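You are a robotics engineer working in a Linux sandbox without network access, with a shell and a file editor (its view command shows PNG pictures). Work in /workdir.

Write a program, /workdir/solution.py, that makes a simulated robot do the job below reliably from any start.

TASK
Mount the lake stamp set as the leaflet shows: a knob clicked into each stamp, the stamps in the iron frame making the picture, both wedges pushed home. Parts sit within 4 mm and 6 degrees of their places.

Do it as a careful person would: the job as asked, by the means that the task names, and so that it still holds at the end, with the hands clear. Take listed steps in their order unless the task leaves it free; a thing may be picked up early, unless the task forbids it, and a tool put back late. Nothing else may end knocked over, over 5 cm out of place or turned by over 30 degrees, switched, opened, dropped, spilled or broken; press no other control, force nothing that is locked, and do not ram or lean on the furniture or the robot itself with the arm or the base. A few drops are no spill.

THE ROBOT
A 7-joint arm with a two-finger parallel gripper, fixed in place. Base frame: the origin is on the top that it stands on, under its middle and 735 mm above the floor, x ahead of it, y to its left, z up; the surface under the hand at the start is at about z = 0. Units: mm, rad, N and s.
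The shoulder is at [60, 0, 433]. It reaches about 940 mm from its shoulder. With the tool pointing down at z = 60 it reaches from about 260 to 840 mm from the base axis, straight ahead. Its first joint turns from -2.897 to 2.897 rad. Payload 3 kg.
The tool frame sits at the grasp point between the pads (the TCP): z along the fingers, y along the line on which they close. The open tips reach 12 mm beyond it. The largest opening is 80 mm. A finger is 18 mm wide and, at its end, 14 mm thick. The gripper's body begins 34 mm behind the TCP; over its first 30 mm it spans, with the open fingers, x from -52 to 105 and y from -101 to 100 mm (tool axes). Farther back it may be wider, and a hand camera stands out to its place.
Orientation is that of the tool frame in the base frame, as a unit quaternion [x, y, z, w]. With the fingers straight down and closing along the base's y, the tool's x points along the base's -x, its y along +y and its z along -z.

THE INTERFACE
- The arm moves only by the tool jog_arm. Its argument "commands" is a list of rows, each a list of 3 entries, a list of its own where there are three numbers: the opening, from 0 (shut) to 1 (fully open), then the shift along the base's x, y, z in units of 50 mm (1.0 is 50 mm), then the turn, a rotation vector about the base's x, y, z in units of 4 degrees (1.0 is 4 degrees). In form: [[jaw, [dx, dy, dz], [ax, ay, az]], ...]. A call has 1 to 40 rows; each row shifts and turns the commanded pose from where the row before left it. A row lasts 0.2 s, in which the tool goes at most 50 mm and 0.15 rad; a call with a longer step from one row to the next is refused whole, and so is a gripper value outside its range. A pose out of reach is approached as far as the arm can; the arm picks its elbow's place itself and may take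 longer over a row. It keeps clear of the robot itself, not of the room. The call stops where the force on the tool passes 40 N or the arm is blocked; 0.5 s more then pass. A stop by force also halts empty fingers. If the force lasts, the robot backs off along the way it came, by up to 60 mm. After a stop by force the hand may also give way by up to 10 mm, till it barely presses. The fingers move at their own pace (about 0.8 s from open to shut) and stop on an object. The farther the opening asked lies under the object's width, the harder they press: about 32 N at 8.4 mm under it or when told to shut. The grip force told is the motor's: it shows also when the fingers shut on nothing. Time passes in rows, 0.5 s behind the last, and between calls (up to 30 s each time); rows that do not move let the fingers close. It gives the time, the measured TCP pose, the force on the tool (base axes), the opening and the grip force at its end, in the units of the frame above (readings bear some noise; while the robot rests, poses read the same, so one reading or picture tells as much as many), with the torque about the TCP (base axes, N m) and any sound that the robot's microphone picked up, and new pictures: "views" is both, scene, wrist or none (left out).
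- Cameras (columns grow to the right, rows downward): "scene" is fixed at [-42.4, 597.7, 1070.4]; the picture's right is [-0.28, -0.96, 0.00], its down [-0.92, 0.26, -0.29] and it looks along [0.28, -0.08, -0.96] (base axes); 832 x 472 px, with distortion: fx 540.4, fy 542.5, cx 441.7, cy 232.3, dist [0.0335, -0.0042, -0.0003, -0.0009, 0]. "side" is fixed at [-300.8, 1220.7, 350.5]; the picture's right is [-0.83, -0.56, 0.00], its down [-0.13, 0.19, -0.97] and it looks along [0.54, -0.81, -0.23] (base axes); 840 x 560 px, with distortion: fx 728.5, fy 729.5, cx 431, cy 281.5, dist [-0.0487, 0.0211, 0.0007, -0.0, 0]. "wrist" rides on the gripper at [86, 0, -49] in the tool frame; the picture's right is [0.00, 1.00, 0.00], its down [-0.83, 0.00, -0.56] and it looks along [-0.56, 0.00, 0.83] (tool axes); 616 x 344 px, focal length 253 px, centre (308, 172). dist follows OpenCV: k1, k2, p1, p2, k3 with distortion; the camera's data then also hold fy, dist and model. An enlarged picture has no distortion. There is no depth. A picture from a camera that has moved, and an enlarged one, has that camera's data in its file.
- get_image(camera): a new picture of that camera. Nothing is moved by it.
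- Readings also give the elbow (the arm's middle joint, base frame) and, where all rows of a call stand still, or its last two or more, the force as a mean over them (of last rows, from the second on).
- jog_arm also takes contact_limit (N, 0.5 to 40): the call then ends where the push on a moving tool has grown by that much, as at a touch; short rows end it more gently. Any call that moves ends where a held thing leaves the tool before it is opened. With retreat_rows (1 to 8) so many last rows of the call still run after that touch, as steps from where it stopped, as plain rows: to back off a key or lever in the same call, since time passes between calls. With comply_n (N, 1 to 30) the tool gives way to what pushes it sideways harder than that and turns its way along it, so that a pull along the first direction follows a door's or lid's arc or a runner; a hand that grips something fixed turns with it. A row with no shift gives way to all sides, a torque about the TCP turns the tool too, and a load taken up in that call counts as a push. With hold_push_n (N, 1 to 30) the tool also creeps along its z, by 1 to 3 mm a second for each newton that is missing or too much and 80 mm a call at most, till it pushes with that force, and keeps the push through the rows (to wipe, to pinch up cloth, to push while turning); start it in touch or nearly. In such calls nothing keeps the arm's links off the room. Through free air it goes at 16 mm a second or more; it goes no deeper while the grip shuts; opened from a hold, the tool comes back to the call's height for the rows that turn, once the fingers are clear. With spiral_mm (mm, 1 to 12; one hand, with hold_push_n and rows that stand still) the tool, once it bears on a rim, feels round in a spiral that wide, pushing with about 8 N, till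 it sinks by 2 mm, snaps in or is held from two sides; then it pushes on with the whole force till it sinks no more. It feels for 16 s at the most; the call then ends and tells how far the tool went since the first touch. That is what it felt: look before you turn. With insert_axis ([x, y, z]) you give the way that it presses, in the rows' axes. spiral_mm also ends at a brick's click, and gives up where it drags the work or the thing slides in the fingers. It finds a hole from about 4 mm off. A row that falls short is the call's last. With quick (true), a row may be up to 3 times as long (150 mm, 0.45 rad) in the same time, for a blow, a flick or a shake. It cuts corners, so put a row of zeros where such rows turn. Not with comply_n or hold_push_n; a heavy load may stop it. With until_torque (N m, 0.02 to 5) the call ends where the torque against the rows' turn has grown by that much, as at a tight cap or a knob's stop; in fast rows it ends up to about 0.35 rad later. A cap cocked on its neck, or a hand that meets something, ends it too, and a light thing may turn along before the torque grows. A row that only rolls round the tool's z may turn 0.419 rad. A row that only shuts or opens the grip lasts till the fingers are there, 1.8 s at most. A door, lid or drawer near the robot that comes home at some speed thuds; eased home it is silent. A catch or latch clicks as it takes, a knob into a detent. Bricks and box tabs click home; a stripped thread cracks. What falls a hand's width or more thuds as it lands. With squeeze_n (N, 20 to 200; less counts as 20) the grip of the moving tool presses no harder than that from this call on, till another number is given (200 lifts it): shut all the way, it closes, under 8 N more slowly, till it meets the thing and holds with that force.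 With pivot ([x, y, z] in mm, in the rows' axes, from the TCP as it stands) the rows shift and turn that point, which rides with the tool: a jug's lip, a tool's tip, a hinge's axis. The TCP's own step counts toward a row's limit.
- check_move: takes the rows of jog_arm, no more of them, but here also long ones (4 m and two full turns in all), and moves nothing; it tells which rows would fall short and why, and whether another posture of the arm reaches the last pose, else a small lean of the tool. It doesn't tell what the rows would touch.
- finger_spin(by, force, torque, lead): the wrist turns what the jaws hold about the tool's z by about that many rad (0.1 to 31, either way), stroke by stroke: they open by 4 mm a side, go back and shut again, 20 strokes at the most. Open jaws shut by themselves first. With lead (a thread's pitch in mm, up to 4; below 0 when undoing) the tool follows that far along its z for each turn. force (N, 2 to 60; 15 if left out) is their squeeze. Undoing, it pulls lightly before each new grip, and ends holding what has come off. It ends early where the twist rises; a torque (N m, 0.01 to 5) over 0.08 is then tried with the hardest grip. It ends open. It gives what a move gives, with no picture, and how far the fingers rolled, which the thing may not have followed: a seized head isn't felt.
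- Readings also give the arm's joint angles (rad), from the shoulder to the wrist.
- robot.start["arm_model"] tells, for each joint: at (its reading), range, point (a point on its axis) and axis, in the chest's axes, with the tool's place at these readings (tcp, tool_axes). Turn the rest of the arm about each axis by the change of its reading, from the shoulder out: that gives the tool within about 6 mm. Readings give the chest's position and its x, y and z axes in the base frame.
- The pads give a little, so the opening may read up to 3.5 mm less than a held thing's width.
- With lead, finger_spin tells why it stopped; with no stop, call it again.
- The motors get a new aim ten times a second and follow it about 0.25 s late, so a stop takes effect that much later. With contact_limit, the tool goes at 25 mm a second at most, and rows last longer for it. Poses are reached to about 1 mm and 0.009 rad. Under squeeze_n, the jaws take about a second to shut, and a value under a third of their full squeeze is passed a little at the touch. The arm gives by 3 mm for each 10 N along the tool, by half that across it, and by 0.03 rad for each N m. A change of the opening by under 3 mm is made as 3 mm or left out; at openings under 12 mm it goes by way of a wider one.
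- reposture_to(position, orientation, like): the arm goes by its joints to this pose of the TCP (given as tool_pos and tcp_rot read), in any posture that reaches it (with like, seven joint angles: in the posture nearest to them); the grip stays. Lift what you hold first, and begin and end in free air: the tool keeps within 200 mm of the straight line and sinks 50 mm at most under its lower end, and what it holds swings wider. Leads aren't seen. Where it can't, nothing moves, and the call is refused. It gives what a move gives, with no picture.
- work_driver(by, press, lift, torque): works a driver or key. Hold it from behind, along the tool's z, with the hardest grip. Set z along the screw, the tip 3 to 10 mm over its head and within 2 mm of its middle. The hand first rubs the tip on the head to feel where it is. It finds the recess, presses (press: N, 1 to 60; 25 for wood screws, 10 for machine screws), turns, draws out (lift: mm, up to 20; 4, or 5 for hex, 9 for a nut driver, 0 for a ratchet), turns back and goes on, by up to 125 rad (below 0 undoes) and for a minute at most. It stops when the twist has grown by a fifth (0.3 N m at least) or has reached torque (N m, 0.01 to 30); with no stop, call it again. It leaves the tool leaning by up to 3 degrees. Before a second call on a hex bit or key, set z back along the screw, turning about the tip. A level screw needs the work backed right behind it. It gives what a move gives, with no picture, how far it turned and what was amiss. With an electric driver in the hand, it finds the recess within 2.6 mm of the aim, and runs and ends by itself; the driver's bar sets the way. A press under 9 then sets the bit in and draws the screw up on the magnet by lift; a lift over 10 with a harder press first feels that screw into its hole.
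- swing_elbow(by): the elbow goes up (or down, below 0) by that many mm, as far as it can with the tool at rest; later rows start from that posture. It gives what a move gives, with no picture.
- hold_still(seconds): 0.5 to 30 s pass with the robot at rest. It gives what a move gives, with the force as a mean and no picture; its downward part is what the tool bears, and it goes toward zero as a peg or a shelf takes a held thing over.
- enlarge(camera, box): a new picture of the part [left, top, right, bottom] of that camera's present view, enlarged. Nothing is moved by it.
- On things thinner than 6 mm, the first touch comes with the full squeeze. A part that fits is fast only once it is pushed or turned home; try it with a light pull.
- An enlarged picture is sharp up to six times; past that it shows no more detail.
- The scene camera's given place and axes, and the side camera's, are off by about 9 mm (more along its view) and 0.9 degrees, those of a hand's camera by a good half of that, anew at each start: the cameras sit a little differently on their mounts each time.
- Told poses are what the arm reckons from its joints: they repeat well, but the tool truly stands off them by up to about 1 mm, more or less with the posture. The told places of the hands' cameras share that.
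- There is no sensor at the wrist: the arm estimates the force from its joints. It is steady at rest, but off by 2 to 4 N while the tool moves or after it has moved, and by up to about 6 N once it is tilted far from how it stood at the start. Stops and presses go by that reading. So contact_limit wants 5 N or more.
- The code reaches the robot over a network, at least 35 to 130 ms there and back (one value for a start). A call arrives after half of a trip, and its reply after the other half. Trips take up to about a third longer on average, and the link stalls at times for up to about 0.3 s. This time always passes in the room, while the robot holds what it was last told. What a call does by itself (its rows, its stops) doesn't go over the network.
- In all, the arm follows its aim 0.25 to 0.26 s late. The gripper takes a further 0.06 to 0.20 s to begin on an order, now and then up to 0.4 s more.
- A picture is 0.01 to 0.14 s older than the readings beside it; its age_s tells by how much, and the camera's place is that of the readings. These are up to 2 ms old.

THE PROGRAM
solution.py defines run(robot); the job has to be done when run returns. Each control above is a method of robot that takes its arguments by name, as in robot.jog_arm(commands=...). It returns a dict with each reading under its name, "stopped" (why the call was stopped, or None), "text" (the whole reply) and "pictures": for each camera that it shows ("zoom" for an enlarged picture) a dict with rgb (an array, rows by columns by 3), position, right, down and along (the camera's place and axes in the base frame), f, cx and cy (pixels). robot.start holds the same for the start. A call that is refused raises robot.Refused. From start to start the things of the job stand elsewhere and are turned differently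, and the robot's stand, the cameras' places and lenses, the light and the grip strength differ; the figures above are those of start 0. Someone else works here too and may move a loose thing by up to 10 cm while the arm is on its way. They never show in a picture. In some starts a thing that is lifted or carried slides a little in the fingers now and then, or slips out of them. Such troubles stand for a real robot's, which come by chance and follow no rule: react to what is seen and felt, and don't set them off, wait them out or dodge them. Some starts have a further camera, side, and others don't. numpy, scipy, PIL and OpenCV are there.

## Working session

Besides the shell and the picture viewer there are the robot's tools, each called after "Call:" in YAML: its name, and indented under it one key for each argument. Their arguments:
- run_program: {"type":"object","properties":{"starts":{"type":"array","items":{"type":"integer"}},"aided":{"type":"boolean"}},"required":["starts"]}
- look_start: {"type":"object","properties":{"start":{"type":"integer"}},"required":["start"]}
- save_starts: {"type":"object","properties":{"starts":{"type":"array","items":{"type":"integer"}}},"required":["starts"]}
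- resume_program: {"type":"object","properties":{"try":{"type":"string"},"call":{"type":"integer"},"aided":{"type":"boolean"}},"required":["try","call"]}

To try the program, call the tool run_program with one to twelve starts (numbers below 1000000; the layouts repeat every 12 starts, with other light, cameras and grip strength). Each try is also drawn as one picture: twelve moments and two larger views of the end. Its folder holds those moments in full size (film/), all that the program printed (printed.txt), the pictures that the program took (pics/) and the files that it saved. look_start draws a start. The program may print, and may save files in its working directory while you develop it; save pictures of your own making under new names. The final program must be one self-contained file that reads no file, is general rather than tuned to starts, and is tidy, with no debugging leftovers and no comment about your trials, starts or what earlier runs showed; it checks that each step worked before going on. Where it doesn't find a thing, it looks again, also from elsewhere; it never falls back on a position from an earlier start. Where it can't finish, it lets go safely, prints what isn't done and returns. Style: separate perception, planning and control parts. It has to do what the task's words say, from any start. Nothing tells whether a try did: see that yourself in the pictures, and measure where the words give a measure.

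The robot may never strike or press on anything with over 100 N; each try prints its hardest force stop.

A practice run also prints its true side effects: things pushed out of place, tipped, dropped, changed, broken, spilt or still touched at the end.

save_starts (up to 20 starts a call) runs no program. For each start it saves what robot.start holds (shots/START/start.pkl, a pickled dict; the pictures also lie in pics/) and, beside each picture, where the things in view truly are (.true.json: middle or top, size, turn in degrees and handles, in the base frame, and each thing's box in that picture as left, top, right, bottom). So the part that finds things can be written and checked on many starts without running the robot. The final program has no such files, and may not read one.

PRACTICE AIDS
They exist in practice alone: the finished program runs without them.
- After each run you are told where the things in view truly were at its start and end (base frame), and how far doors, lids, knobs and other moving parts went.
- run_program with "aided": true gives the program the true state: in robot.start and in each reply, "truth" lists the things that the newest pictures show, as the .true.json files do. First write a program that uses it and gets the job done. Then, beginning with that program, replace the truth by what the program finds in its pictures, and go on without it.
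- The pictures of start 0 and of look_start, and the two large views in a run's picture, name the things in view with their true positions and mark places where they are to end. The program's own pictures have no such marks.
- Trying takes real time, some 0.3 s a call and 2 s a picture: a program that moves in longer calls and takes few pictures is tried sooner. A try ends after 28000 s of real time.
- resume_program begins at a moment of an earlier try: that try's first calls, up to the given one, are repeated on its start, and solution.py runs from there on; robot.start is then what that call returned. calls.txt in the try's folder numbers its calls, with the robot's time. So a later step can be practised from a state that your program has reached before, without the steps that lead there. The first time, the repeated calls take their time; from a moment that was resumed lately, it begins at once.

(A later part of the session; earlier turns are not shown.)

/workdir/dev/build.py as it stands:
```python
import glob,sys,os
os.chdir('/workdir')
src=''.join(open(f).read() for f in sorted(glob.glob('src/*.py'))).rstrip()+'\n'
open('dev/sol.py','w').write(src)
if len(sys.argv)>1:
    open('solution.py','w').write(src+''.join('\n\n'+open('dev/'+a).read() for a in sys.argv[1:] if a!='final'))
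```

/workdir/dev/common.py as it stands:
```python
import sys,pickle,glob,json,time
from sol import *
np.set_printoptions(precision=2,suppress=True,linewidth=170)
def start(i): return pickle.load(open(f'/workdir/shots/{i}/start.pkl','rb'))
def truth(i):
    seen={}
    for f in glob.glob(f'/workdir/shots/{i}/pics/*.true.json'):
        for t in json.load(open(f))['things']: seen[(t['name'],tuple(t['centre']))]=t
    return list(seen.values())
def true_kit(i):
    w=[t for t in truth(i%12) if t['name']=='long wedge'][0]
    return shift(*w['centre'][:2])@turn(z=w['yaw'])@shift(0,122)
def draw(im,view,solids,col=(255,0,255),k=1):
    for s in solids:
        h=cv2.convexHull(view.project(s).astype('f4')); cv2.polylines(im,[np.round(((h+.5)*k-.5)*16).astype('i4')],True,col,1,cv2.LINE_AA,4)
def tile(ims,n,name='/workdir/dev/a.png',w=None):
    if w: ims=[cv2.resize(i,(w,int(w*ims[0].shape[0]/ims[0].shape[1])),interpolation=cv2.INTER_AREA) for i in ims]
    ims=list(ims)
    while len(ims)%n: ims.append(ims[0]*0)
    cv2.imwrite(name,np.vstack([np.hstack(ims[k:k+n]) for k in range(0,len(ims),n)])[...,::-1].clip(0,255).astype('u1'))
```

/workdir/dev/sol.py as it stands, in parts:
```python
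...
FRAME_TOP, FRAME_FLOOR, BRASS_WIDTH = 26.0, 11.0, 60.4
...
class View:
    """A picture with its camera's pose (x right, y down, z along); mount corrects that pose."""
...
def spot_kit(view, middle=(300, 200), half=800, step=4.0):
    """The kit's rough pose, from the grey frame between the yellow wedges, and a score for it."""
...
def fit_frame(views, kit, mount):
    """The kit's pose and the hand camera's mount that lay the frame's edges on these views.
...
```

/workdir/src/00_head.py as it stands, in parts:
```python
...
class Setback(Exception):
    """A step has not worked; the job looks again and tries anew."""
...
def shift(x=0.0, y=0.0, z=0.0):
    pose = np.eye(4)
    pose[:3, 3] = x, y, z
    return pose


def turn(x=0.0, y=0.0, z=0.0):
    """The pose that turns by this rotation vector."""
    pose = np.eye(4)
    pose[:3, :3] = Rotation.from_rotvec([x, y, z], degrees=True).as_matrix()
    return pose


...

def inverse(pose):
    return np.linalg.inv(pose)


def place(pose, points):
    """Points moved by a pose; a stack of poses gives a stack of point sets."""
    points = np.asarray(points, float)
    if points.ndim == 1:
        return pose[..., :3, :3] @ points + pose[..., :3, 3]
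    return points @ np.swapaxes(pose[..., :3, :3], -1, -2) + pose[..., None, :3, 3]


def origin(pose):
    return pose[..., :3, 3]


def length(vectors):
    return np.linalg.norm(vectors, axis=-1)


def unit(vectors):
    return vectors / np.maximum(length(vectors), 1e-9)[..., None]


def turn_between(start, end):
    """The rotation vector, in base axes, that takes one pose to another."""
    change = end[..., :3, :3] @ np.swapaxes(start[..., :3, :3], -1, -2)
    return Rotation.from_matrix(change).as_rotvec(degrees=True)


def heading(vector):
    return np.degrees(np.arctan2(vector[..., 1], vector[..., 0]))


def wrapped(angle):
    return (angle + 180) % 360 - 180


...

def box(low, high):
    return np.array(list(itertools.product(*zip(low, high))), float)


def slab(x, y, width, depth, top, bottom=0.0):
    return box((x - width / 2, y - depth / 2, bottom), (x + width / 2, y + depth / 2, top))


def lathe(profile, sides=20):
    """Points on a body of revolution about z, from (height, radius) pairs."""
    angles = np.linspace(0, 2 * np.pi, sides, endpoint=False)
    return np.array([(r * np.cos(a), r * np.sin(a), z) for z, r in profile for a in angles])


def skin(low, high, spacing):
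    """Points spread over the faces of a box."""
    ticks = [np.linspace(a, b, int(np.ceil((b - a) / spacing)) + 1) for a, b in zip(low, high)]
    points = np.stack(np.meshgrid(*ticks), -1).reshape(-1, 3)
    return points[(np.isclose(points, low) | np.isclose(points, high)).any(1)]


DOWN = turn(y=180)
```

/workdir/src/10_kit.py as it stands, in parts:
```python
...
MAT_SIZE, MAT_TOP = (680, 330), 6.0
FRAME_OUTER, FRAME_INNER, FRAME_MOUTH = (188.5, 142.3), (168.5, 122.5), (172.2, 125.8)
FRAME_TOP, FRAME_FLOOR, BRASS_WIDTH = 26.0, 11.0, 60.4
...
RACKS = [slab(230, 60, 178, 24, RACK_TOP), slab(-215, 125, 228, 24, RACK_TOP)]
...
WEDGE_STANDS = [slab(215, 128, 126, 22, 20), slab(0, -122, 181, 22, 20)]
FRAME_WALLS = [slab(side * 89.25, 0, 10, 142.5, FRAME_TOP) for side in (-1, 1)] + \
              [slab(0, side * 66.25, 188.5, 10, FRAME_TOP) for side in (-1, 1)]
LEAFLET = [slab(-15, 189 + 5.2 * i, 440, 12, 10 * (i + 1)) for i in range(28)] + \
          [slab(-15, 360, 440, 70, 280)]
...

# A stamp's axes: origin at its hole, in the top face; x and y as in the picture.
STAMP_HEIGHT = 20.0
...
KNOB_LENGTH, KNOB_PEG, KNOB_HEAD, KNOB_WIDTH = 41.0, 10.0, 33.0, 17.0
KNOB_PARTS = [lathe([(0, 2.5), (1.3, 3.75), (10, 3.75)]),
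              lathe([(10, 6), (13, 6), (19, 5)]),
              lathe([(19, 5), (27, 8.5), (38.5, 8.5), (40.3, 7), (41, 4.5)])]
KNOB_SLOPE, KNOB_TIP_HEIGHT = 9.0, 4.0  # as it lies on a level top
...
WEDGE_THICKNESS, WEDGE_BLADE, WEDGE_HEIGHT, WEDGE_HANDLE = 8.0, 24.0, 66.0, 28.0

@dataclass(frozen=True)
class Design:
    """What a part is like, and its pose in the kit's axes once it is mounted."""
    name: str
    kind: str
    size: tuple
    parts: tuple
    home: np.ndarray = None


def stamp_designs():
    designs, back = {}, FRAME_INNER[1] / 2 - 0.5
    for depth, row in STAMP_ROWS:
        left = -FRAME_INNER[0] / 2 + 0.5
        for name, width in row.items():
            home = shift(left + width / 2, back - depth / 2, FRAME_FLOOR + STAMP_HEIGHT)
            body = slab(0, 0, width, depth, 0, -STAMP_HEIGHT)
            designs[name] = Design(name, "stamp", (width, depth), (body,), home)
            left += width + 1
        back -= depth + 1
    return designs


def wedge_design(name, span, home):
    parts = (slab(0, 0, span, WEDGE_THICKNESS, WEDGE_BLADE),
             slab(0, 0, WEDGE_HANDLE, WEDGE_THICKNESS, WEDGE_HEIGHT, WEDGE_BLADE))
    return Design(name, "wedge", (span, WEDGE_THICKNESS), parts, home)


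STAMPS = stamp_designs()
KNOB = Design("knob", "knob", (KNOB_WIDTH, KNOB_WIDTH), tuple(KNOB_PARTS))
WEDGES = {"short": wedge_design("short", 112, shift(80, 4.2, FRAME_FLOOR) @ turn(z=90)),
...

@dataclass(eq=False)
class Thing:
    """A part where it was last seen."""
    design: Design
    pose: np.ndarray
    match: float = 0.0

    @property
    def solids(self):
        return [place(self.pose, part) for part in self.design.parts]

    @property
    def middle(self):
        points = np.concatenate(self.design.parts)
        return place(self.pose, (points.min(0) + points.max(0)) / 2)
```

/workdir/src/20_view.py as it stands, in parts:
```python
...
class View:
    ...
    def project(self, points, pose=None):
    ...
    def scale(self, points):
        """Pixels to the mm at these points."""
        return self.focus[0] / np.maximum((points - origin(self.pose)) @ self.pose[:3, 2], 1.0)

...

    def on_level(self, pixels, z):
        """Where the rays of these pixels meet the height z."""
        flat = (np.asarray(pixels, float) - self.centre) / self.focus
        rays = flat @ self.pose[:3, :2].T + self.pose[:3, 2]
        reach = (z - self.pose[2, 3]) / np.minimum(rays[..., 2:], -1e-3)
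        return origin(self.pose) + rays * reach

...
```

```bash
cd /workdir/dev; cat > t.py <<'E'
from common import *
L=pickle.load(open('/workdir/runs/005_start0/log.pkl','rb'))
ims=[L[i]['rgb'] for i in (1,13,17,19,31,38)]
tile(ims,2)
E
python3 t.py
```

```text
(no output)
```

View /workdir/dev/a.png

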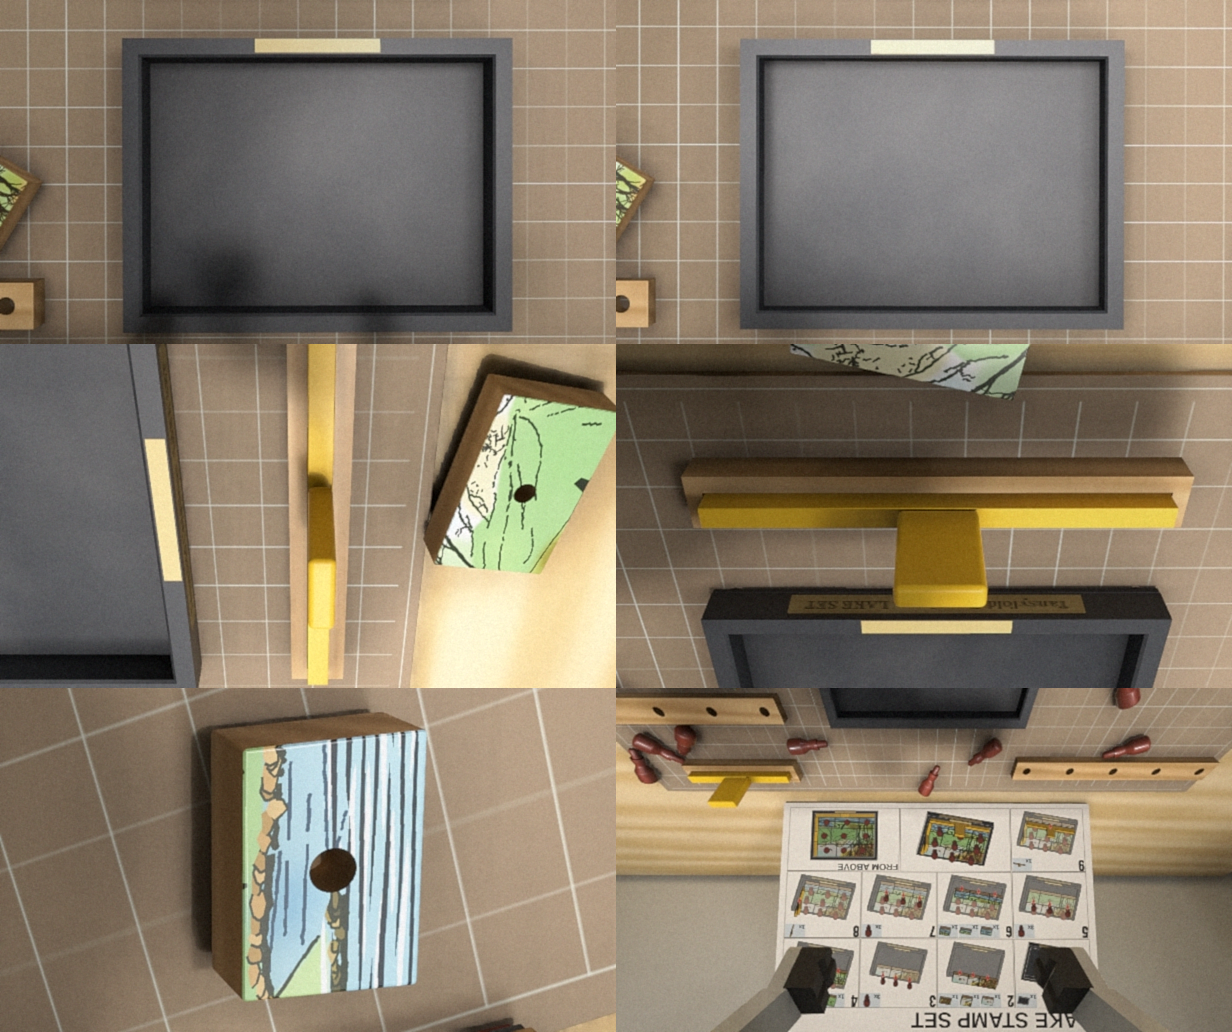

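```bash
cd /workdir; python3 - <<'E'
import re
s=open('src/00_head.py').read()
a=s.index('def box(low, high):'); b=s.index('def lathe(')
s=s[:a]+'''def box(low, high):
    """A box, as the matrix that maps the cube from -1 to 1 on it."""
    low, high = np.array(low, float), np.array(high, float)
    return shift(*(low + high) / 2) @ np.diag([*np.abs(high - low) / 2, 1])


def slab(x, y, width, depth, top, bottom=0.0):
    return box((x - width / 2, y - depth / 2, bottom), (x + width / 2, y + depth / 2, top))


def corners(boxes):
    return place(boxes, list(itertools.product((-1, 1), repeat=3)))


def gaps(first, second):
    """The least distance that parts two boxes, pair by pair; 0 or less where they meet."""
    ours, theirs = np.swapaxes(first[:, :3, :3], 1, 2), np.swapaxes(second[:, :3, :3], 1, 2)
    edges = np.concatenate([ours, theirs], 1)
    crossed = np.cross(ours[:, :, None], theirs[:, None]).reshape(-1, 9, 3)
    axes = unit(np.concatenate([edges, crossed], 1))
    apart = np.abs(axes @ (origin(first) - origin(second))[..., None])[..., 0]
    return (apart - np.abs(axes @ np.swapaxes(edges, 1, 2)).sum(2)).max(1)


def clearance(bodies, obstacles, ample=20.0):
    """How near each body (a row of boxes) comes to the obstacles, up to an ample distance."""
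    ours, theirs = np.abs(bodies[..., :3, :3]).sum(-1), np.abs(obstacles[:, :3, :3]).sum(-1)
    apart = np.abs(origin(bodies)[:, :, None] - origin(obstacles)) - ours[:, :, None] - theirs
    body, part, obstacle = np.nonzero(apart.max(-1) < ample)
    nearest = np.full(len(bodies), ample)
    np.minimum.at(nearest, body, gaps(bodies[body, part], obstacles[obstacle]))
    return nearest


'''+s[b:]
a=s.index('def skin('); b=s.index('DOWN = ')
s=s[:a]+s[b:]
s=s.replace('''def inverse(pose):''','''def moved(pose, offset):
    """The pose shifted along the base's axes."""
    return shift(*offset) @ pose


def inverse(pose):''')
open('src/00_head.py','w').write(s)

s=open('src/10_kit.py').read()
a=s.index('LEAFLET = '); b=s.index("# A stamp's axes")
s=s[:a]+'''LEAFLET = shift(-15, 183, 0) @ turn(x=-27.7) @ box((-215, 0, -10), (215, 150, 310))
ROOM_WALL = slab(0, 440, 2400, 110, 1200)
FIXTURES = np.array([*FRAME_WALLS, *RACKS, *WEDGE_STANDS, LEAFLET, ROOM_WALL])
GROUND = np.array([slab(0, 0, 4000, 4000, 0, -200), slab(0, 0, *MAT_SIZE, MAT_TOP),
                   slab(0, 0, *FRAME_INNER, FRAME_FLOOR)])

'''+s[b:]
s=s.replace('''KNOB_PARTS = [lathe([(0, 2.5), (1.3, 3.75), (10, 3.75)]),
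              lathe([(10, 6), (13, 6), (19, 5)]),
              lathe([(19, 5), (27, 8.5), (38.5, 8.5), (40.3, 7), (41, 4.5)])]''','''KNOB_HULLS = [lathe([(0, 2.5), (1.3, 3.75), (10, 3.75)]),
              lathe([(10, 6), (13, 6), (19, 5)]),
              lathe([(19, 5), (27, 8.5), (38.5, 8.5), (40.3, 7), (41, 4.5)])]''')
s=s.replace('''    parts: tuple
''','''    boxes: np.ndarray
''').replace('''            body = slab(0, 0, width, depth, 0, -STAMP_HEIGHT)
            designs[name] = Design(name, "stamp", (width, depth), (body,), home)''','''            boxes = np.array([slab(0, 0, width, depth, 0, -STAMP_HEIGHT)])
            designs[name] = Design(name, "stamp", (width, depth), boxes, home)''')
s=s.replace('''    parts = (slab(0, 0, span, WEDGE_THICKNESS, WEDGE_BLADE),
             slab(0, 0, WEDGE_HANDLE, WEDGE_THICKNESS, WEDGE_HEIGHT, WEDGE_BLADE))
    return Design(name, "wedge", (span, WEDGE_THICKNESS), parts, home)''','''    boxes = np.array([slab(0, 0, span, WEDGE_THICKNESS, WEDGE_BLADE),
                      slab(0, 0, WEDGE_HANDLE, WEDGE_THICKNESS, WEDGE_HEIGHT, WEDGE_BLADE)])
    return Design(name, "wedge", (span, WEDGE_THICKNESS), boxes, home)''')
s=s.replace('''KNOB = Design("knob", "knob", (KNOB_WIDTH, KNOB_WIDTH), tuple(KNOB_PARTS))''','''KNOB = Design("knob", "knob", (KNOB_WIDTH, KNOB_WIDTH), np.array([
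    slab(0, 0, 7.5, 7.5, 10), slab(0, 0, 12, 12, 23, 10), slab(0, 0, 16.5, 16.5, 40.5, 23)]))''')
a=s.index('    @property\n    def solids')
s=s[:a]+'''    @property
    def boxes(self):
        return self.pose @ self.design.boxes

    @property
    def middle(self):
        points = corners(self.design.boxes).reshape(-1, 3)
        return place(self.pose, (points.min(0) + points.max(0)) / 2)
'''
s=s.replace('@dataclass(frozen=True)','@dataclass(eq=False)')
open('src/10_kit.py','w').write(s)
E
cat > src/40_arm.py <<'E'


# ======================================================================================
# Planning: the robot's shape and reach
# ======================================================================================

FULL_OPENING, FINGER_TIP = 80.0, 12.0
CAMERA = shift(86, 0, -49) @ turn(y=-34.3) @ turn(z=90)
HAND = np.array([box((-22, -103, -60), (22, 103, -34)),
                 box((-33, -108, -110), (33, 108, -60)),
                 box((-50, -50, -250), (50, 50, -110)),
                 box((-54, -20, -86), (-20, 20, -43)),
                 box((30, -22, -104), (95, 22, -76)),
                 CAMERA @ box((-22, -15, -37), (22, 15, 0))])
FINGER = np.array([box((-9, 0, -6), (9, 14.4, FINGER_TIP)),
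                   box((-10.5, 0, -20), (10.5, 21, -6)),
                   box((-11, 0, -34), (11, 27, -20))])
WRIST = box((-60, -60, -60), (60, 60, 60))
ROBOT_STAND = np.array([box((-200, -240, 0), (150, 240, 104)),
                        box((-40, -95, 0), (155, 95, 520)),
                        box((-215, 130, 0), (-105, 240, 1200))])


def hand_boxes(opening):
    """The hand with its fingers, in the tool's axes."""
    finger = shift(y=opening / 2) @ FINGER
    return np.concatenate([HAND, finger, turn(z=180) @ finger])


class Chain:
    """The arm's kinematics. Joints and poses come in stacks."""

    REST = np.array([0, 0.3, 0, 2.0, 0, 0.84, 0])
    PULL = np.array([0, 0, 0.3, 0, 0.1, 0, 0])
    STRETCHED = 0.6

    def __init__(self, start):
        model = start["arm_model"]
        chest, tool = shift(*start["chest position"]), shift(*model["tcp"])
        chest[:3, :3] = np.transpose(start["chest axes"])
        tool[:3, :3] = Rotation.from_matrix(np.transpose(model["tool_axes"])).as_matrix()
        self.tool, self.at = chest @ tool, np.array(model["at"])
        self.points = place(chest, model["point"])
        self.axes = unit(np.array(model["axis"]) @ chest[:3, :3].T)
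        self.low, self.high = (np.array(model["range"]) + (0.08, -0.08)).T
        self.low[3] = self.STRETCHED

    def forward(self, joints):
        """The tool's poses, and each joint's point and axis."""
        link, points, axes = np.tile(np.eye(4), (len(joints), 1, 1)), [], []
        for point, axis, angle in zip(self.points, self.axes, (joints - self.at).T):
            points.append(place(link, point))
            axes.append(link[:, :3, :3] @ axis)
            step = np.tile(np.eye(4), (len(joints), 1, 1))
            step[:, :3, :3] = Rotation.from_rotvec(angle[:, None] * axis).as_matrix()
            step[:, :3, 3] = point - step[:, :3, :3] @ point
            link = link @ step
        return link @ self.tool, np.stack(points, 1), np.stack(axes, 1)

    def first_guess(self, poses):
        joints = np.tile(self.REST, (len(poses), 1))
        joints[:, 0] = np.radians(heading(place(poses, (0, 0, -200)) - self.points[0]))
        spin = joints[:, 0] - np.radians(heading(poses[:, :3, 1]) - 90)
        middle = (self.low[6] + self.high[6]) / 2
        joints[:, 6] = middle + np.radians(wrapped(np.degrees(spin - middle)))
        return joints

    def solve(self, poses, joints=None):
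        """Joints that reach these poses with the elbow high, and their strain (inf: too far)."""
        joints = self.first_guess(poses) if joints is None else joints
        for step in range(30):
            joints = np.clip(joints, self.low, self.high)
            tools, points, axes = self.forward(joints)
            miss = np.hstack([(origin(poses) - origin(tools)) / 300,
                              np.radians(turn_between(tools, poses))])
            if step == 29:
                break
            rates = np.concatenate([np.cross(axes, origin(tools)[:, None] - points) / 300, axes], 2)
            pull = -joints * self.PULL * (step < 18)
            downhill = (rates @ miss[..., None])[..., 0]
            held = (joints <= self.low) & (downhill < 0) | (joints >= self.high) & (downhill > 0)
            rates[held] = 0
            across = np.swapaxes(rates, 1, 2)
            wanted = miss[..., None] - across @ pull[..., None]
            change = pull + (rates @ np.linalg.solve(across @ rates + 2e-3 * np.eye(6), wanted))[..., 0]
            joints = joints + change / np.maximum(1, np.abs(change).max(1, keepdims=True) / 0.5)
        return joints, np.where(length(miss) < 0.004, self.strain(joints), np.inf)

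    def strain(self, joints):
        """How awkward a posture is: near a joint's limit, or with the arm twisted."""
        room = np.minimum(joints - self.low, self.high - joints)
        return (np.maximum(0, 1 - room / 0.35) ** 2).sum(1) + joints[:, 2] ** 2 + 0.3 * joints[:, 4] ** 2

    def wrist_boxes(self, joints):
        boxes = np.tile(WRIST, (len(joints), 1, 1, 1))
        boxes[:, 0, :3, 3] = self.forward(joints)[1][:, 5]
        return boxes
E
cat > src/60_control.py <<'E'


# ======================================================================================
# Control
# ======================================================================================

class Arm:
    """Moves the arm and the fingers, and keeps their latest readings."""

    def __init__(self, robot):
        self.robot, self.opening = robot, FULL_OPENING
        self.read(robot.start)
        self.aim = self.pose

    def read(self, reply):
        self.pose = shift(*reply["tool_pos"])
        self.pose[:3, :3] = Rotation.from_quat(reply["tcp_rot"]).as_matrix()
        self.joints = np.array(reply["joint angles"])
        self.force = np.array(reply["ft_force"])
        self.width = reply["gripper_width"]
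        self.heard = str(reply.get("heard", ""))
        self.stopped = reply["stopped"]

    def row(self, step=np.zeros(3), twist=np.zeros(3)):
        return [self.opening / FULL_OPENING, (step / 50).tolist(), (twist / 4).tolist()]

    def rows(self, poses, stride=40.0, swing=8.0):
        """Rows from the present aim through these poses."""
        rows = []
        for last, pose in zip([self.aim, *poses], poses):
            step, twist = origin(pose) - origin(last), turn_between(last, pose)
            count = int(np.ceil(max(length(step) / stride, length(twist) / swing, 1)))
            rows += [self.row(step / count, twist / count)] * count
        return rows

    def jog(self, poses, stride=40.0, **options):
        """Goes through the poses; tells whether it was stopped on the way."""
        rows = self.rows(poses, stride) + [self.row()]
        for first in range(0, len(rows), 40):
            self.read(self.robot.jog_arm(commands=rows[first:first + 40], **options))
            if self.stopped:
                self.aim = self.pose
                return True
        self.aim = poses[-1]
        return False

    def move(self, *poses, stride=40.0):
        """Goes through the poses in free air, and checks that it has come to the last."""
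        stopped = self.jog(poses, stride)
        miss = length(origin(self.pose) - origin(poses[-1]))
        astray = miss > 5 or length(turn_between(self.pose, poses[-1])) > 3
        self.aim = self.pose
        if stopped or astray:
            raise Setback(f"the arm has stopped {miss:.0f} mm short")

    def can_follow(self, poses):
        rows = self.rows(poses, stride=1000, swing=90)
        return "would fall short" not in self.robot.check_move(commands=rows)

    def set_fingers(self, opening):
        self.opening = float(np.clip(opening, 0, FULL_OPENING))
        self.read(self.robot.jog_arm(commands=[self.row()] * 2))

    def raise_elbow(self):
        self.read(self.robot.swing_elbow(by=150))
        self.aim = self.pose

    def reposture(self, pose, joints):
        self.read(self.robot.reposture_to(
            position=origin(pose).tolist(), like=joints.tolist(),
            orientation=Rotation.from_matrix(pose[:3, :3]).as_quat().tolist()))
        self.aim = self.pose

    def picture(self, camera="wrist", box=None):
        if box is None:
            return self.robot.get_image(camera=camera)["pictures"][camera]
        return self.robot.enlarge(camera=camera, box=box)["pictures"]["zoom"]
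E
cd dev; python3 build.py; cat > t.py <<'E'
from common import *
s=start(0); ch=Chain(s)
print(np.round(CAMERA,3)); v=View(s['pictures']['wrist']); T=ch.forward(np.array([s['joint angles']]))[0][0]; print(inverse(T)@v.told)
print(corners(HAND[-1])[:, [0,2]])
print(ch.forward(np.array([[2.096, 0.787, -0.977, 2.733, -0.056, -0.068, 1.681],[0.7, 1.143, 0.506, 1.59, 0.658, 0.553, 1.004]]))[0][:,:3,3])
for pos in [(430,319,60),(305,430,20),(260,780,15),(200,150,20),(80,325,15)]:
  for pitch in (0,45,-30):
    P=np.array([shift(*pos)@turn(z=a)@DOWN@turn(y=pitch) for a in range(0,360,20)])
    t=time.time(); q,c=ch.solve(P); print(pos,pitch,np.round(c,1),round(time.time()-t,2))
E
python3 t.py
```

```text
[[  0.    -0.83  -0.56  86.  ]
 [  1.     0.     0.     0.  ]
 [  0.    -0.56   0.83 -49.  ]
 [  0.     0.     0.     1.  ]]
[[ -0.    -0.83  -0.56  86.38]
 [  1.    -0.    -0.     0.52]
 [  0.    -0.56   0.83 -48.07]
 [  0.     0.     0.     1.  ]]
[[119.24 -71.11]
 [ 98.39 -40.55]
 [ 94.46 -88.02]
 [ 73.61 -57.45]
 [119.24 -71.11]
 [ 98.39 -40.55]
 [ 94.46 -88.02]
 [ 73.61 -57.45]]
[[358.95 277.55 134.09]
 [271.88 639.33  42.6 ]]
(430, 319, 60) 0 [0.  0.  0.  0.  0.  0.  0.  0.  0.  0.  0.  0.  0.6 1.  1.  0.1 0.  0. ] 0.01
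(430, 319, 60) 45 [0.  0.  0.  0.  0.  0.1 0.2 0.5 0.9 1.4 inf inf inf 2.5 0.9 0.5 0.2 0.1] 0.01
(430, 319, 60) -30 [0.7 inf inf inf 0.7 0.6 0.4 0.2 0.1 0.  0.  0.  0.1 0.6 1.7 1.4 1.4 0.5] 0.01
(305, 430, 20) 0 [0.  0.  0.  0.  0.  0.  0.  0.  0.  0.  0.  0.  0.  0.6 1.  1.  0.1 0. ] 0.01
(305, 430, 20) 45 [0.1 0.  0.  0.  0.  0.  0.1 0.2 0.5 1.  1.4 inf inf inf 2.4 0.9 0.5 0.2] 0.01
(305, 430, 20) -30 [0.4 0.7 inf inf inf 0.8 0.4 0.4 0.2 0.1 0.  0.  0.  0.1 0.7 1.6 1.4 1.3] 0.01
(260, 780, 15) 0 [inf inf inf inf inf inf inf inf inf inf inf inf inf inf inf inf inf inf] 0.01
(260, 780, 15) 45 [inf inf inf inf inf inf inf inf inf inf 0.9 0.8 0.6 0.4 inf 0.7 inf inf] 0.01
(260, 780, 15) -30 [inf 1.  0.3 0.1 0.1 0.2 0.4 inf inf inf inf inf inf inf inf inf inf inf] 0.01
(200, 150, 20) 0 [inf inf inf inf inf inf inf inf inf inf inf inf inf inf inf inf inf inf] 0.01
(200, 150, 20) 45 [0.1 0.  0.  0.  0.  0.2 0.4 0.7 1.1 1.6 2.8 inf 5.  2.  1.5 1.  0.6 0.3] 0.01
(200, 150, 20) -30 [inf inf inf inf inf inf 2.  1.  0.7 0.5 0.3 0.2 0.3 0.9 1.5 1.6 2.  inf] 0.01
(80, 325, 15) 0 [0.3 0.3 0.3 0.3 0.3 0.3 0.3 0.3 0.3 0.3 0.3 0.3 0.3 0.3 0.5 1.3 1.3 0.6] 0.01
(80, 325, 15) 45 [0.4 0.2 0.1 0.  0.  0.  0.  0.1 0.3 0.6 1.  1.5 inf inf inf inf 1.3 0.8] 0.01
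(80, 325, 15) -30 [1.  0.9 inf inf inf inf inf inf 0.7 0.5 0.2 0.1 0.  0.  0.  0.4 1.  1.4] 0.01
```

```bash
cd /workdir; sed -i 's/CAMERA @ box((-22, -15, -37), (22, 15, 0))/CAMERA @ box((-22, -11, -36), (22, 17, -6))/' src/40_arm.py
cat > src/42_routes.py <<'E'


# ======================================================================================
# Planning: routes and viewpoints
# ======================================================================================

NO_BOXES = np.zeros((0, 4, 4))
LOOSE_LAYER = slab(0, 0, 4000, 4000, 36)  # no route goes as low as the parts that lie about


def between(start, end, shares):
    """Poses on the straight way from one pose to another."""
    step, twist = origin(end) - origin(start), turn_between(start, end)
    poses = np.array([turn(*twist * share) @ start for share in shares])
    poses[:, :3, 3] = origin(start) + np.outer(shares, step)
    return poses


def subdivided(poses, stride=12.0, swing=5.0):
    fine = [poses[:1]]
    for start, end in zip(poses, poses[1:]):
        count = max(length(origin(end) - origin(start)) / stride, length(turn_between(start, end)) / swing)
        fine.append(between(start, end, np.linspace(0, 1, int(count) + 2)[1:]))
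    return np.concatenate(fine)


def at_least(poses, height):
    raised = np.array(poses)
    raised[..., 2, 3] = np.maximum(raised[..., 2, 3], height)
    return raised


def is_clear(route, body, obstacles):
    """Whether a body keeps its distance along a route, or at least as much as at its ends."""
    room = clearance(subdivided(route)[:, None] @ body, np.concatenate([obstacles, [LOOSE_LAYER]]))
    return room.min() >= min(12, room[0], room[-1]) - 1


def routes(chain, start, joints, goal, body, obstacles):
    """Clear routes for the tool, the shortest first."""
    if length(origin(goal) - origin(start)) < 150 and length(turn_between(start, goal)) < 30:
        if is_clear(np.array([start, goal]), body, obstacles):
            yield [goal]
    end = chain.solve(goal[None])[0][0]
    count = max(np.abs(end - joints).max() / 0.125, length(origin(goal) - origin(start)) / 35)
    swing = chain.forward(np.linspace(joints, end, min(int(count), 28) + 2))[0]
    swing[0], swing[-1] = start, goal
    for height in (0, 140, 200, 270, 350):
        route = np.array([start, *at_least(swing, height), goal])
        if is_clear(route, body, obstacles):
            yield list(route[1:])


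def looking_at(target, distance, yaw, pitch):
    """The tool's pose in which the hand camera looks at a point."""
    tool = turn(z=yaw) @ DOWN @ turn(y=pitch)
    return moved(tool, target - place(tool @ CAMERA, (0, 0, distance)))


def easiest(chain, poses, costs, joints, body, obstacles):
    """These poses by rising effort, without those that are out of reach or too tight."""
    ends, strain = chain.solve(poses)
    room = np.minimum(clearance(poses[:, None] @ body, obstacles),
                      clearance(chain.wrist_boxes(ends), obstacles))
    effort = np.where(room < 15, np.inf, costs + strain + 0.15 * np.abs(ends - joints).max(1))
    return poses[np.argsort(effort)[:np.isfinite(effort).sum()]]
E
cat > src/62_pilot.py <<'E'


class Pilot:
    """Takes the hand through the room on planned routes."""

    def __init__(self, arm, chain, scene):
        self.arm, self.chain, self.scene = arm, chain, scene
        self.load = NO_BOXES  # what the hand holds, in the tool's axes

    @property
    def body(self):
        return np.concatenate([hand_boxes(max(self.arm.opening, self.arm.width)), self.load])

    def travel(self, goal, *onward):
        """Goes to a pose in free air, in a posture that can go on through the onward poses."""
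        arm, obstacles = self.arm, self.scene.obstacles()
        for remedy in (None, arm.raise_elbow, lambda: self.change_posture(goal)):
            if remedy:
                remedy()
            found = routes(self.chain, arm.pose, arm.joints, goal, self.body, obstacles)
            for route in itertools.islice(found, 2):
                if arm.can_follow([*route, *onward]):
                    arm.move(*route)
                    return
        raise Setback("the arm finds no way there")

    def change_posture(self, goal):
        """Goes by the joints, high above everything, to the usual posture over a goal."""
        arm, high = self.arm, at_least([self.arm.pose, goal], 320)
        arm.jog(high[:1])
        ends, strain = self.chain.solve(high[1:])
        swing = self.chain.forward(np.linspace(arm.joints, ends[0], 30))[0]
        if np.isfinite(strain[0]) and clearance(swing[:, None] @ self.body, self.scene.obstacles()).min() > 15:
            arm.reposture(high[1], ends[0])

    def take_viewpoint(self, poses, costs):
        """Goes to the easiest of these poses."""
        choice = easiest(self.chain, np.array(poses), np.array(costs), self.arm.joints, self.body,
                         self.scene.obstacles())
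        for pose in choice[:3]:
            try:
                return self.travel(pose)
            except Setback:
                continue
        raise Setback("the camera cannot be brought there")
E
cat > src/30_scene.py <<'E'


class Scene:
    """What is known of the table: the kit's pose, and the parts where they were last seen."""

    def __init__(self):
        self.kit, self.things = None, []

    def obstacles(self, *without):
        fixed = [ROBOT_STAND] if self.kit is None else [ROBOT_STAND, self.kit @ FIXTURES]
        return np.concatenate(fixed + [thing.boxes for thing in self.things if thing not in without])
E
python3 - <<'E'
s=open('/workdir/src/60_control.py').read()
s=s.replace('''    def reposture(self, pose, joints):
        self.read(self.robot.reposture_to(
            position=origin(pose).tolist(), like=joints.tolist(),
            orientation=Rotation.from_matrix(pose[:3, :3]).as_quat().tolist()))
        self.aim = self.pose
''','''    def reposture(self, pose, joints):
        try:
            self.read(self.robot.reposture_to(
                position=origin(pose).tolist(), like=joints.tolist(),
                orientation=Rotation.from_matrix(pose[:3, :3]).as_quat().tolist()))
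        except self.robot.Refused as refusal:
            raise Setback("the arm cannot change its posture") from refusal
        self.aim = self.pose
''')
open('/workdir/src/60_control.py','w').write(s)
s=open('/workdir/src/20_view.py').read()
s=s.replace('''    def on_level(''','''    def window(self, points):
        """The part of the picture that holds these points, as left, top, right, bottom."""
        pixels = np.clip(self.project(points), 0, self.size)
        return [int(edge) for edge in (*pixels.min(0), *pixels.max(0))]

    def on_level(''')
open('/workdir/src/20_view.py','w').write(s)
E
cat > dev/c1.py <<'E'
import pickle,time
def wview(pose):
    c=pose@CAMERA
    return View(dict(rgb=np.zeros((344,616,3),'u1'),position=origin(c),right=c[:3,0],down=c[:3,1],along=c[:3,2],f=252.9,cx=308,cy=172))
def run(robot):
    np.set_printoptions(precision=2,suppress=True,linewidth=170)
    arm=Arm(robot); chain=Chain(robot.start); scene=Scene(); pilot=Pilot(arm,chain,scene); log=[]
    for n in ('raise_elbow','reposture'):
        def wrap(f,n=n):
            def g(*a): print(n,arm.joints); r=f(*a); print('  ->',arm.joints); return r
            return g
        setattr(arm,n,wrap(getattr(arm,n)))
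    def pic(tag,T=None,half=None):
        box=None
        if half:
            v=wview(arm.pose); u=v.project(T); r=half*v.scale(T)
            box=[int(max(0,u[0]-1.79*r)),int(max(0,u[1]-r)),int(min(616,u[0]+1.79*r)),int(min(344,u[1]+r))]
        p=dict(arm.picture('wrist',box)); p['tag']=tag; p['tool']=arm.pose; p['q']=arm.joints; log.append(p); return p
    kit,score=spot_kit(View(robot.start['pictures']['scene'])); scene.kit=kit
    k=heading(kit[:3,0])
    T=place(kit,(0,0,FRAME_TOP)); views=[]
    for yaw,pitch,d in ((90,34,260),(90,0,200),(180,5,230),(270,0,200),(0,5,230),(90,30,170)):
        pilot.take_viewpoint([looking_at(T,d,k+yaw+e,pitch) for e in (0,-20,20)],[0,.5,.5])
        views.append(View(pic('frame',T,115)))
    kit2,mount,share=fit_frame(views,kit,np.eye(4))
    print('kit',origin(kit),k,origin(kit2),heading(kit2[:3,0]),'mount',origin(mount),turn_between(np.eye(4),mount),share)
    if share>.5: scene.kit=kit=kit2; k=heading(kit[:3,0])
    for x,y in ((-320,70),(0,70),(320,70),(320,-210),(0,-210),(-320,-210)):
        T=place(kit,(x,y,20))
        c=[(yaw,p) for yaw in (90,270,0,180) for p in (15,0,30,50)]
        pilot.take_viewpoint([looking_at(T,340,k+yaw,p) for yaw,p in c],[(yaw%180==0)*1.+abs(p-15)/30 for yaw,p in c])
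        pic('survey'); print('survey',x,y,origin(arm.pose),arm.joints)
    tr={t['name']:t for t in robot.start['truth'] if t['name'].endswith(' stamp')} if 'truth' in robot.start else {}
    for name,t in sorted(tr.items(),key=lambda a:heading(np.array(a[1]['centre']))):
        T=np.array(t['centre'])+(0,0,8); first=None
        for j in range(2):
            c=[(yaw,p) for yaw in range(0,360,30) for p in (-12,0,10,20,48)]
            P=np.array([looking_at(T,170,yaw,p) for yaw,p in c]); cost=np.array([abs(p-8)/30 for yaw,p in c])
            if first is not None: cost=cost+3*(((P@CAMERA)[:,:3,2]@first)>np.cos(np.radians(30)))
            try: pilot.take_viewpoint(P,cost)
            except Setback as e: print(name,e); continue
            first=(arm.pose@CAMERA)[:3,2]; pic(name,T,52)
    pickle.dump(log,open('log.pkl','wb'))
E
python3 dev/build.py c1.py; cd dev; python3 -c "
from common import *
print(wview if 0 else '', 'truth' in start(0))"
```

```text
 False
```

Call:
run_program:
  starts: [6,0]
  aided: true

```text
start 6: the program ran to its end; ended at 149 s after 98 calls; force stops 0; side effects: none; picture: runs/010_start6/film.png
truly, at the start (base frame, mm): treetop stamp middle [743.0, 341.0, 16.0], turned -134.0 degrees; cloud stamp middle [586.0, 356.0, 16.0], turned -64.0 degrees; bird stamp middle [237.0, -25.0, 16.0], turned 135.0 degrees; trunk stamp middle [413.0, -35.0, 16.0], turned 45.0 degrees; hillside stamp middle [349.0, 233.0, 10.0], turned -62.0 degrees; peak stamp middle [778.0, 286.0, 16.0], turned 125.0 degrees; ripple stamp middle [304.0, -78.0, 16.0], turned 135.0 degrees; shore stamp middle [296.0, 57.0, 16.0], turned 172.0 degrees; bay stamp middle [660.0, 184.0, 16.0], turned 151.0 degrees; short wedge middle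 [458.0, -154.0, 39.0], turned -135.0 degrees; long wedge middle [433.0, 175.0, 39.0], turned -135.0 degrees; stamp knob middle [644.0, 265.0, 13.0], turned 151.0 degrees; stamp knob middle [728.0, 232.0, 13.0], turned -141.0 degrees; stamp knob middle [628.0, 60.0, 13.0], turned 164.0 degrees; stamp knob middle [520.0, -56.0, 13.0], turned -5.0 degrees; stamp knob middle [606.0, -19.0, 13.0], turned -66.0 degrees
truly, at the end (base frame, mm): treetop stamp middle [743.0, 341.0, 16.0], turned -134.0 degrees; cloud stamp middle [586.0, 356.0, 16.0], turned -64.0 degrees; bird stamp middle [237.0, -25.0, 16.0], turned 135.0 degrees; trunk stamp middle [413.0, -35.0, 16.0], turned 45.0 degrees; hillside stamp middle [349.0, 233.0, 10.0], turned -62.0 degrees; peak stamp middle [778.0, 286.0, 16.0], turned 125.0 degrees; ripple stamp middle [304.0, -78.0, 16.0], turned 135.0 degrees; shore stamp middle [296.0, 57.0, 16.0], turned 172.0 degrees; bay stamp middle [660.0, 184.0, 16.0], turned 151.0 degrees; short wedge middle [458.0, -154.0, 39.0], turned -135.0 degrees; long wedge middle [433.0, 175.0, 39.0], turned -135.0 degrees; stamp knob middle [644.0, 265.0, 13.0], turned 151.0 degrees; stamp knob middle [728.0, 232.0, 13.0], turned -141.0 degrees; stamp knob middle [628.0, 60.0, 13.0], turned 164.0 degrees; stamp knob middle [520.0, -56.0, 13.0], turned -5.0 degrees; stamp knob middle [606.0, -19.0, 13.0], turned -66.0 degrees
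kit [512. 100.   0.] -131.99999999999997 [519.74  88.85  -0.45] -135.3369222316645 mount [-5.46 -1.62  9.11] [-0.02  0.21  0.92] 0.8385542168674699
survey -320 70 [766.5 294.  270.9] [ 0.39  1.01 -0.11  0.9   0.33  1.37  1.03]
survey 0 70 [539.7  69.1 271.3] [ 0.33  0.14 -0.25  2.32  0.31  0.87  0.66]
survey 320 70 [ 358.3 -203.4  273.1] [-0.06  0.01 -0.57  2.47  0.09  1.18  0.1 ]
survey 320 -210 [221.9 -64.8 249.2] [-0.07 -0.2  -0.53  2.87  0.1   1.3   0.18]
survey 0 -210 [342.4 267.9 270.7] [ 0.52 -0.15  0.18  2.71  0.49  0.67  1.09]
survey -320 -210 [569.7 493.2 271. ] [0.65 0.68 0.08 1.5  0.26 0.99 1.37]
raise_elbow [ 0.06  0.5  -0.11  2.57  0.01  0.92 -0.06]
  -> [ 0.06  0.5  -0.11  2.57  0.01  0.92 -0.06]

start 0: the program ran to its end; ended at 152 s after 95 calls; force stops 0; side effects: none; picture: runs/010_start0/film.png
truly, at the start (base frame, mm): treetop stamp middle [364.0, 776.0, 15.0], turned 49.0 degrees; cloud stamp middle [166.0, 756.0, 16.0], turned -42.0 degrees; bird stamp middle [185.0, 150.0, 16.0], turned 180.0 degrees; trunk stamp middle [312.0, 258.0, 16.0], turned -32.0 degrees; hillside stamp middle [112.0, 424.0, 13.0], turned -103.0 degrees; peak stamp middle [264.0, 780.0, 14.0], turned -95.0 degrees; ripple stamp middle [270.0, 160.0, 16.0], turned 180.0 degrees; shore stamp middle [80.0, 325.0, 10.0], turned -97.0 degrees; bay stamp middle [274.0, 712.0, 16.0], turned -104.0 degrees; short wedge middle [433.0, 215.0, 39.0], turned -90.0 degrees; long wedge middle [183.0, 430.0, 39.0], turned -90.0 degrees; stamp knob middle [343.0, 605.0, 13.0], turned -81.0 degrees; stamp knob middle [411.0, 492.0, 13.0], turned 18.0 degrees; stamp knob middle [405.0, 645.0, 13.0], turned -1.0 degrees; stamp knob middle [446.0,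 434.0, 13.0], turned -146.0 degrees; stamp knob middle [261.0, 646.0, 13.0], turned -157.0 degrees
truly, at the end (base frame, mm): treetop stamp middle [364.0, 776.0, 15.0], turned 49.0 degrees; cloud stamp middle [166.0, 756.0, 16.0], turned -42.0 degrees; bird stamp middle [185.0, 150.0, 16.0], turned 180.0 degrees; trunk stamp middle [312.0, 258.0, 16.0], turned -32.0 degrees; hillside stamp middle [112.0, 424.0, 13.0], turned -103.0 degrees; peak stamp middle [264.0, 780.0, 14.0], turned -95.0 degrees; ripple stamp middle [270.0, 160.0, 16.0], turned 180.0 degrees; shore stamp middle [80.0, 325.0, 10.0], turned -97.0 degrees; bay stamp middle [274.0, 712.0, 16.0], turned -104.0 degrees; short wedge middle [433.0, 215.0, 39.0], turned -90.0 degrees; long wedge middle [183.0, 430.0, 39.0], turned -90.0 degrees; stamp knob middle [343.0, 605.0, 13.0], turned -81.0 degrees; stamp knob middle [411.0, 492.0, 13.0], turned 18.0 degrees; stamp knob middle [405.0, 645.0, 13.0], turned -1.0 degrees; stamp knob middle [446.0, 434.0, 13.0], turned -146.0 degrees; stamp knob middle [261.0, 646.0, 13.0], turned -157.0 degrees
kit [296. 444.   0.] -90.00000000000001 [304.67 431.35   0.58] -90.1329292538602 mount [-4.7  -1.83 -0.97] [-0.37  0.11  0.05] 0.78125
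survey -320 70 [269.5 751.4 252.6] [ 1.3   0.98 -0.01  1.01  0.    1.16  1.3 ]
survey 0 70 [332.7 431.2 271.9] [0.94 0.2  0.01 2.24 0.27 0.87 0.76]
survey 320 70 [398.1 110.8 274.4] [ 0.53 -0.01 -0.27  2.49  0.14  1.18  0.18]
survey 320 -210 [204.  111.5 249.9] [ 0.63 -0.2  -0.28  2.88  0.25  1.28  0.21]
survey 0 -210 [ 52.1 433.  272.2] [ 1.14 -0.05  0.39  2.59  0.47  0.66  1.15]
survey -320 -210 [ 53.5 751.3 271.8] [1.37 0.84 0.22 1.24 0.11 1.09 1.47]
raise_elbow [0.56 0.51 0.13 2.54 0.08 0.93 0.09]
  -> [0.56 0.51 0.13 2.54 0.08 0.93 0.09]
```

```bash
cd /workdir/dev; cat > t.py <<'E'
from common import *
L=pickle.load(open('/workdir/runs/010_start6/log.pkl','rb'))
tile([p['rgb'] for p in L if p['tag']=='survey'],2)
tile([p['rgb'] for p in L if 'stamp' in p['tag']],3,'b.png',w=500)
E
python3 t.py
```

```text
(no output)
```

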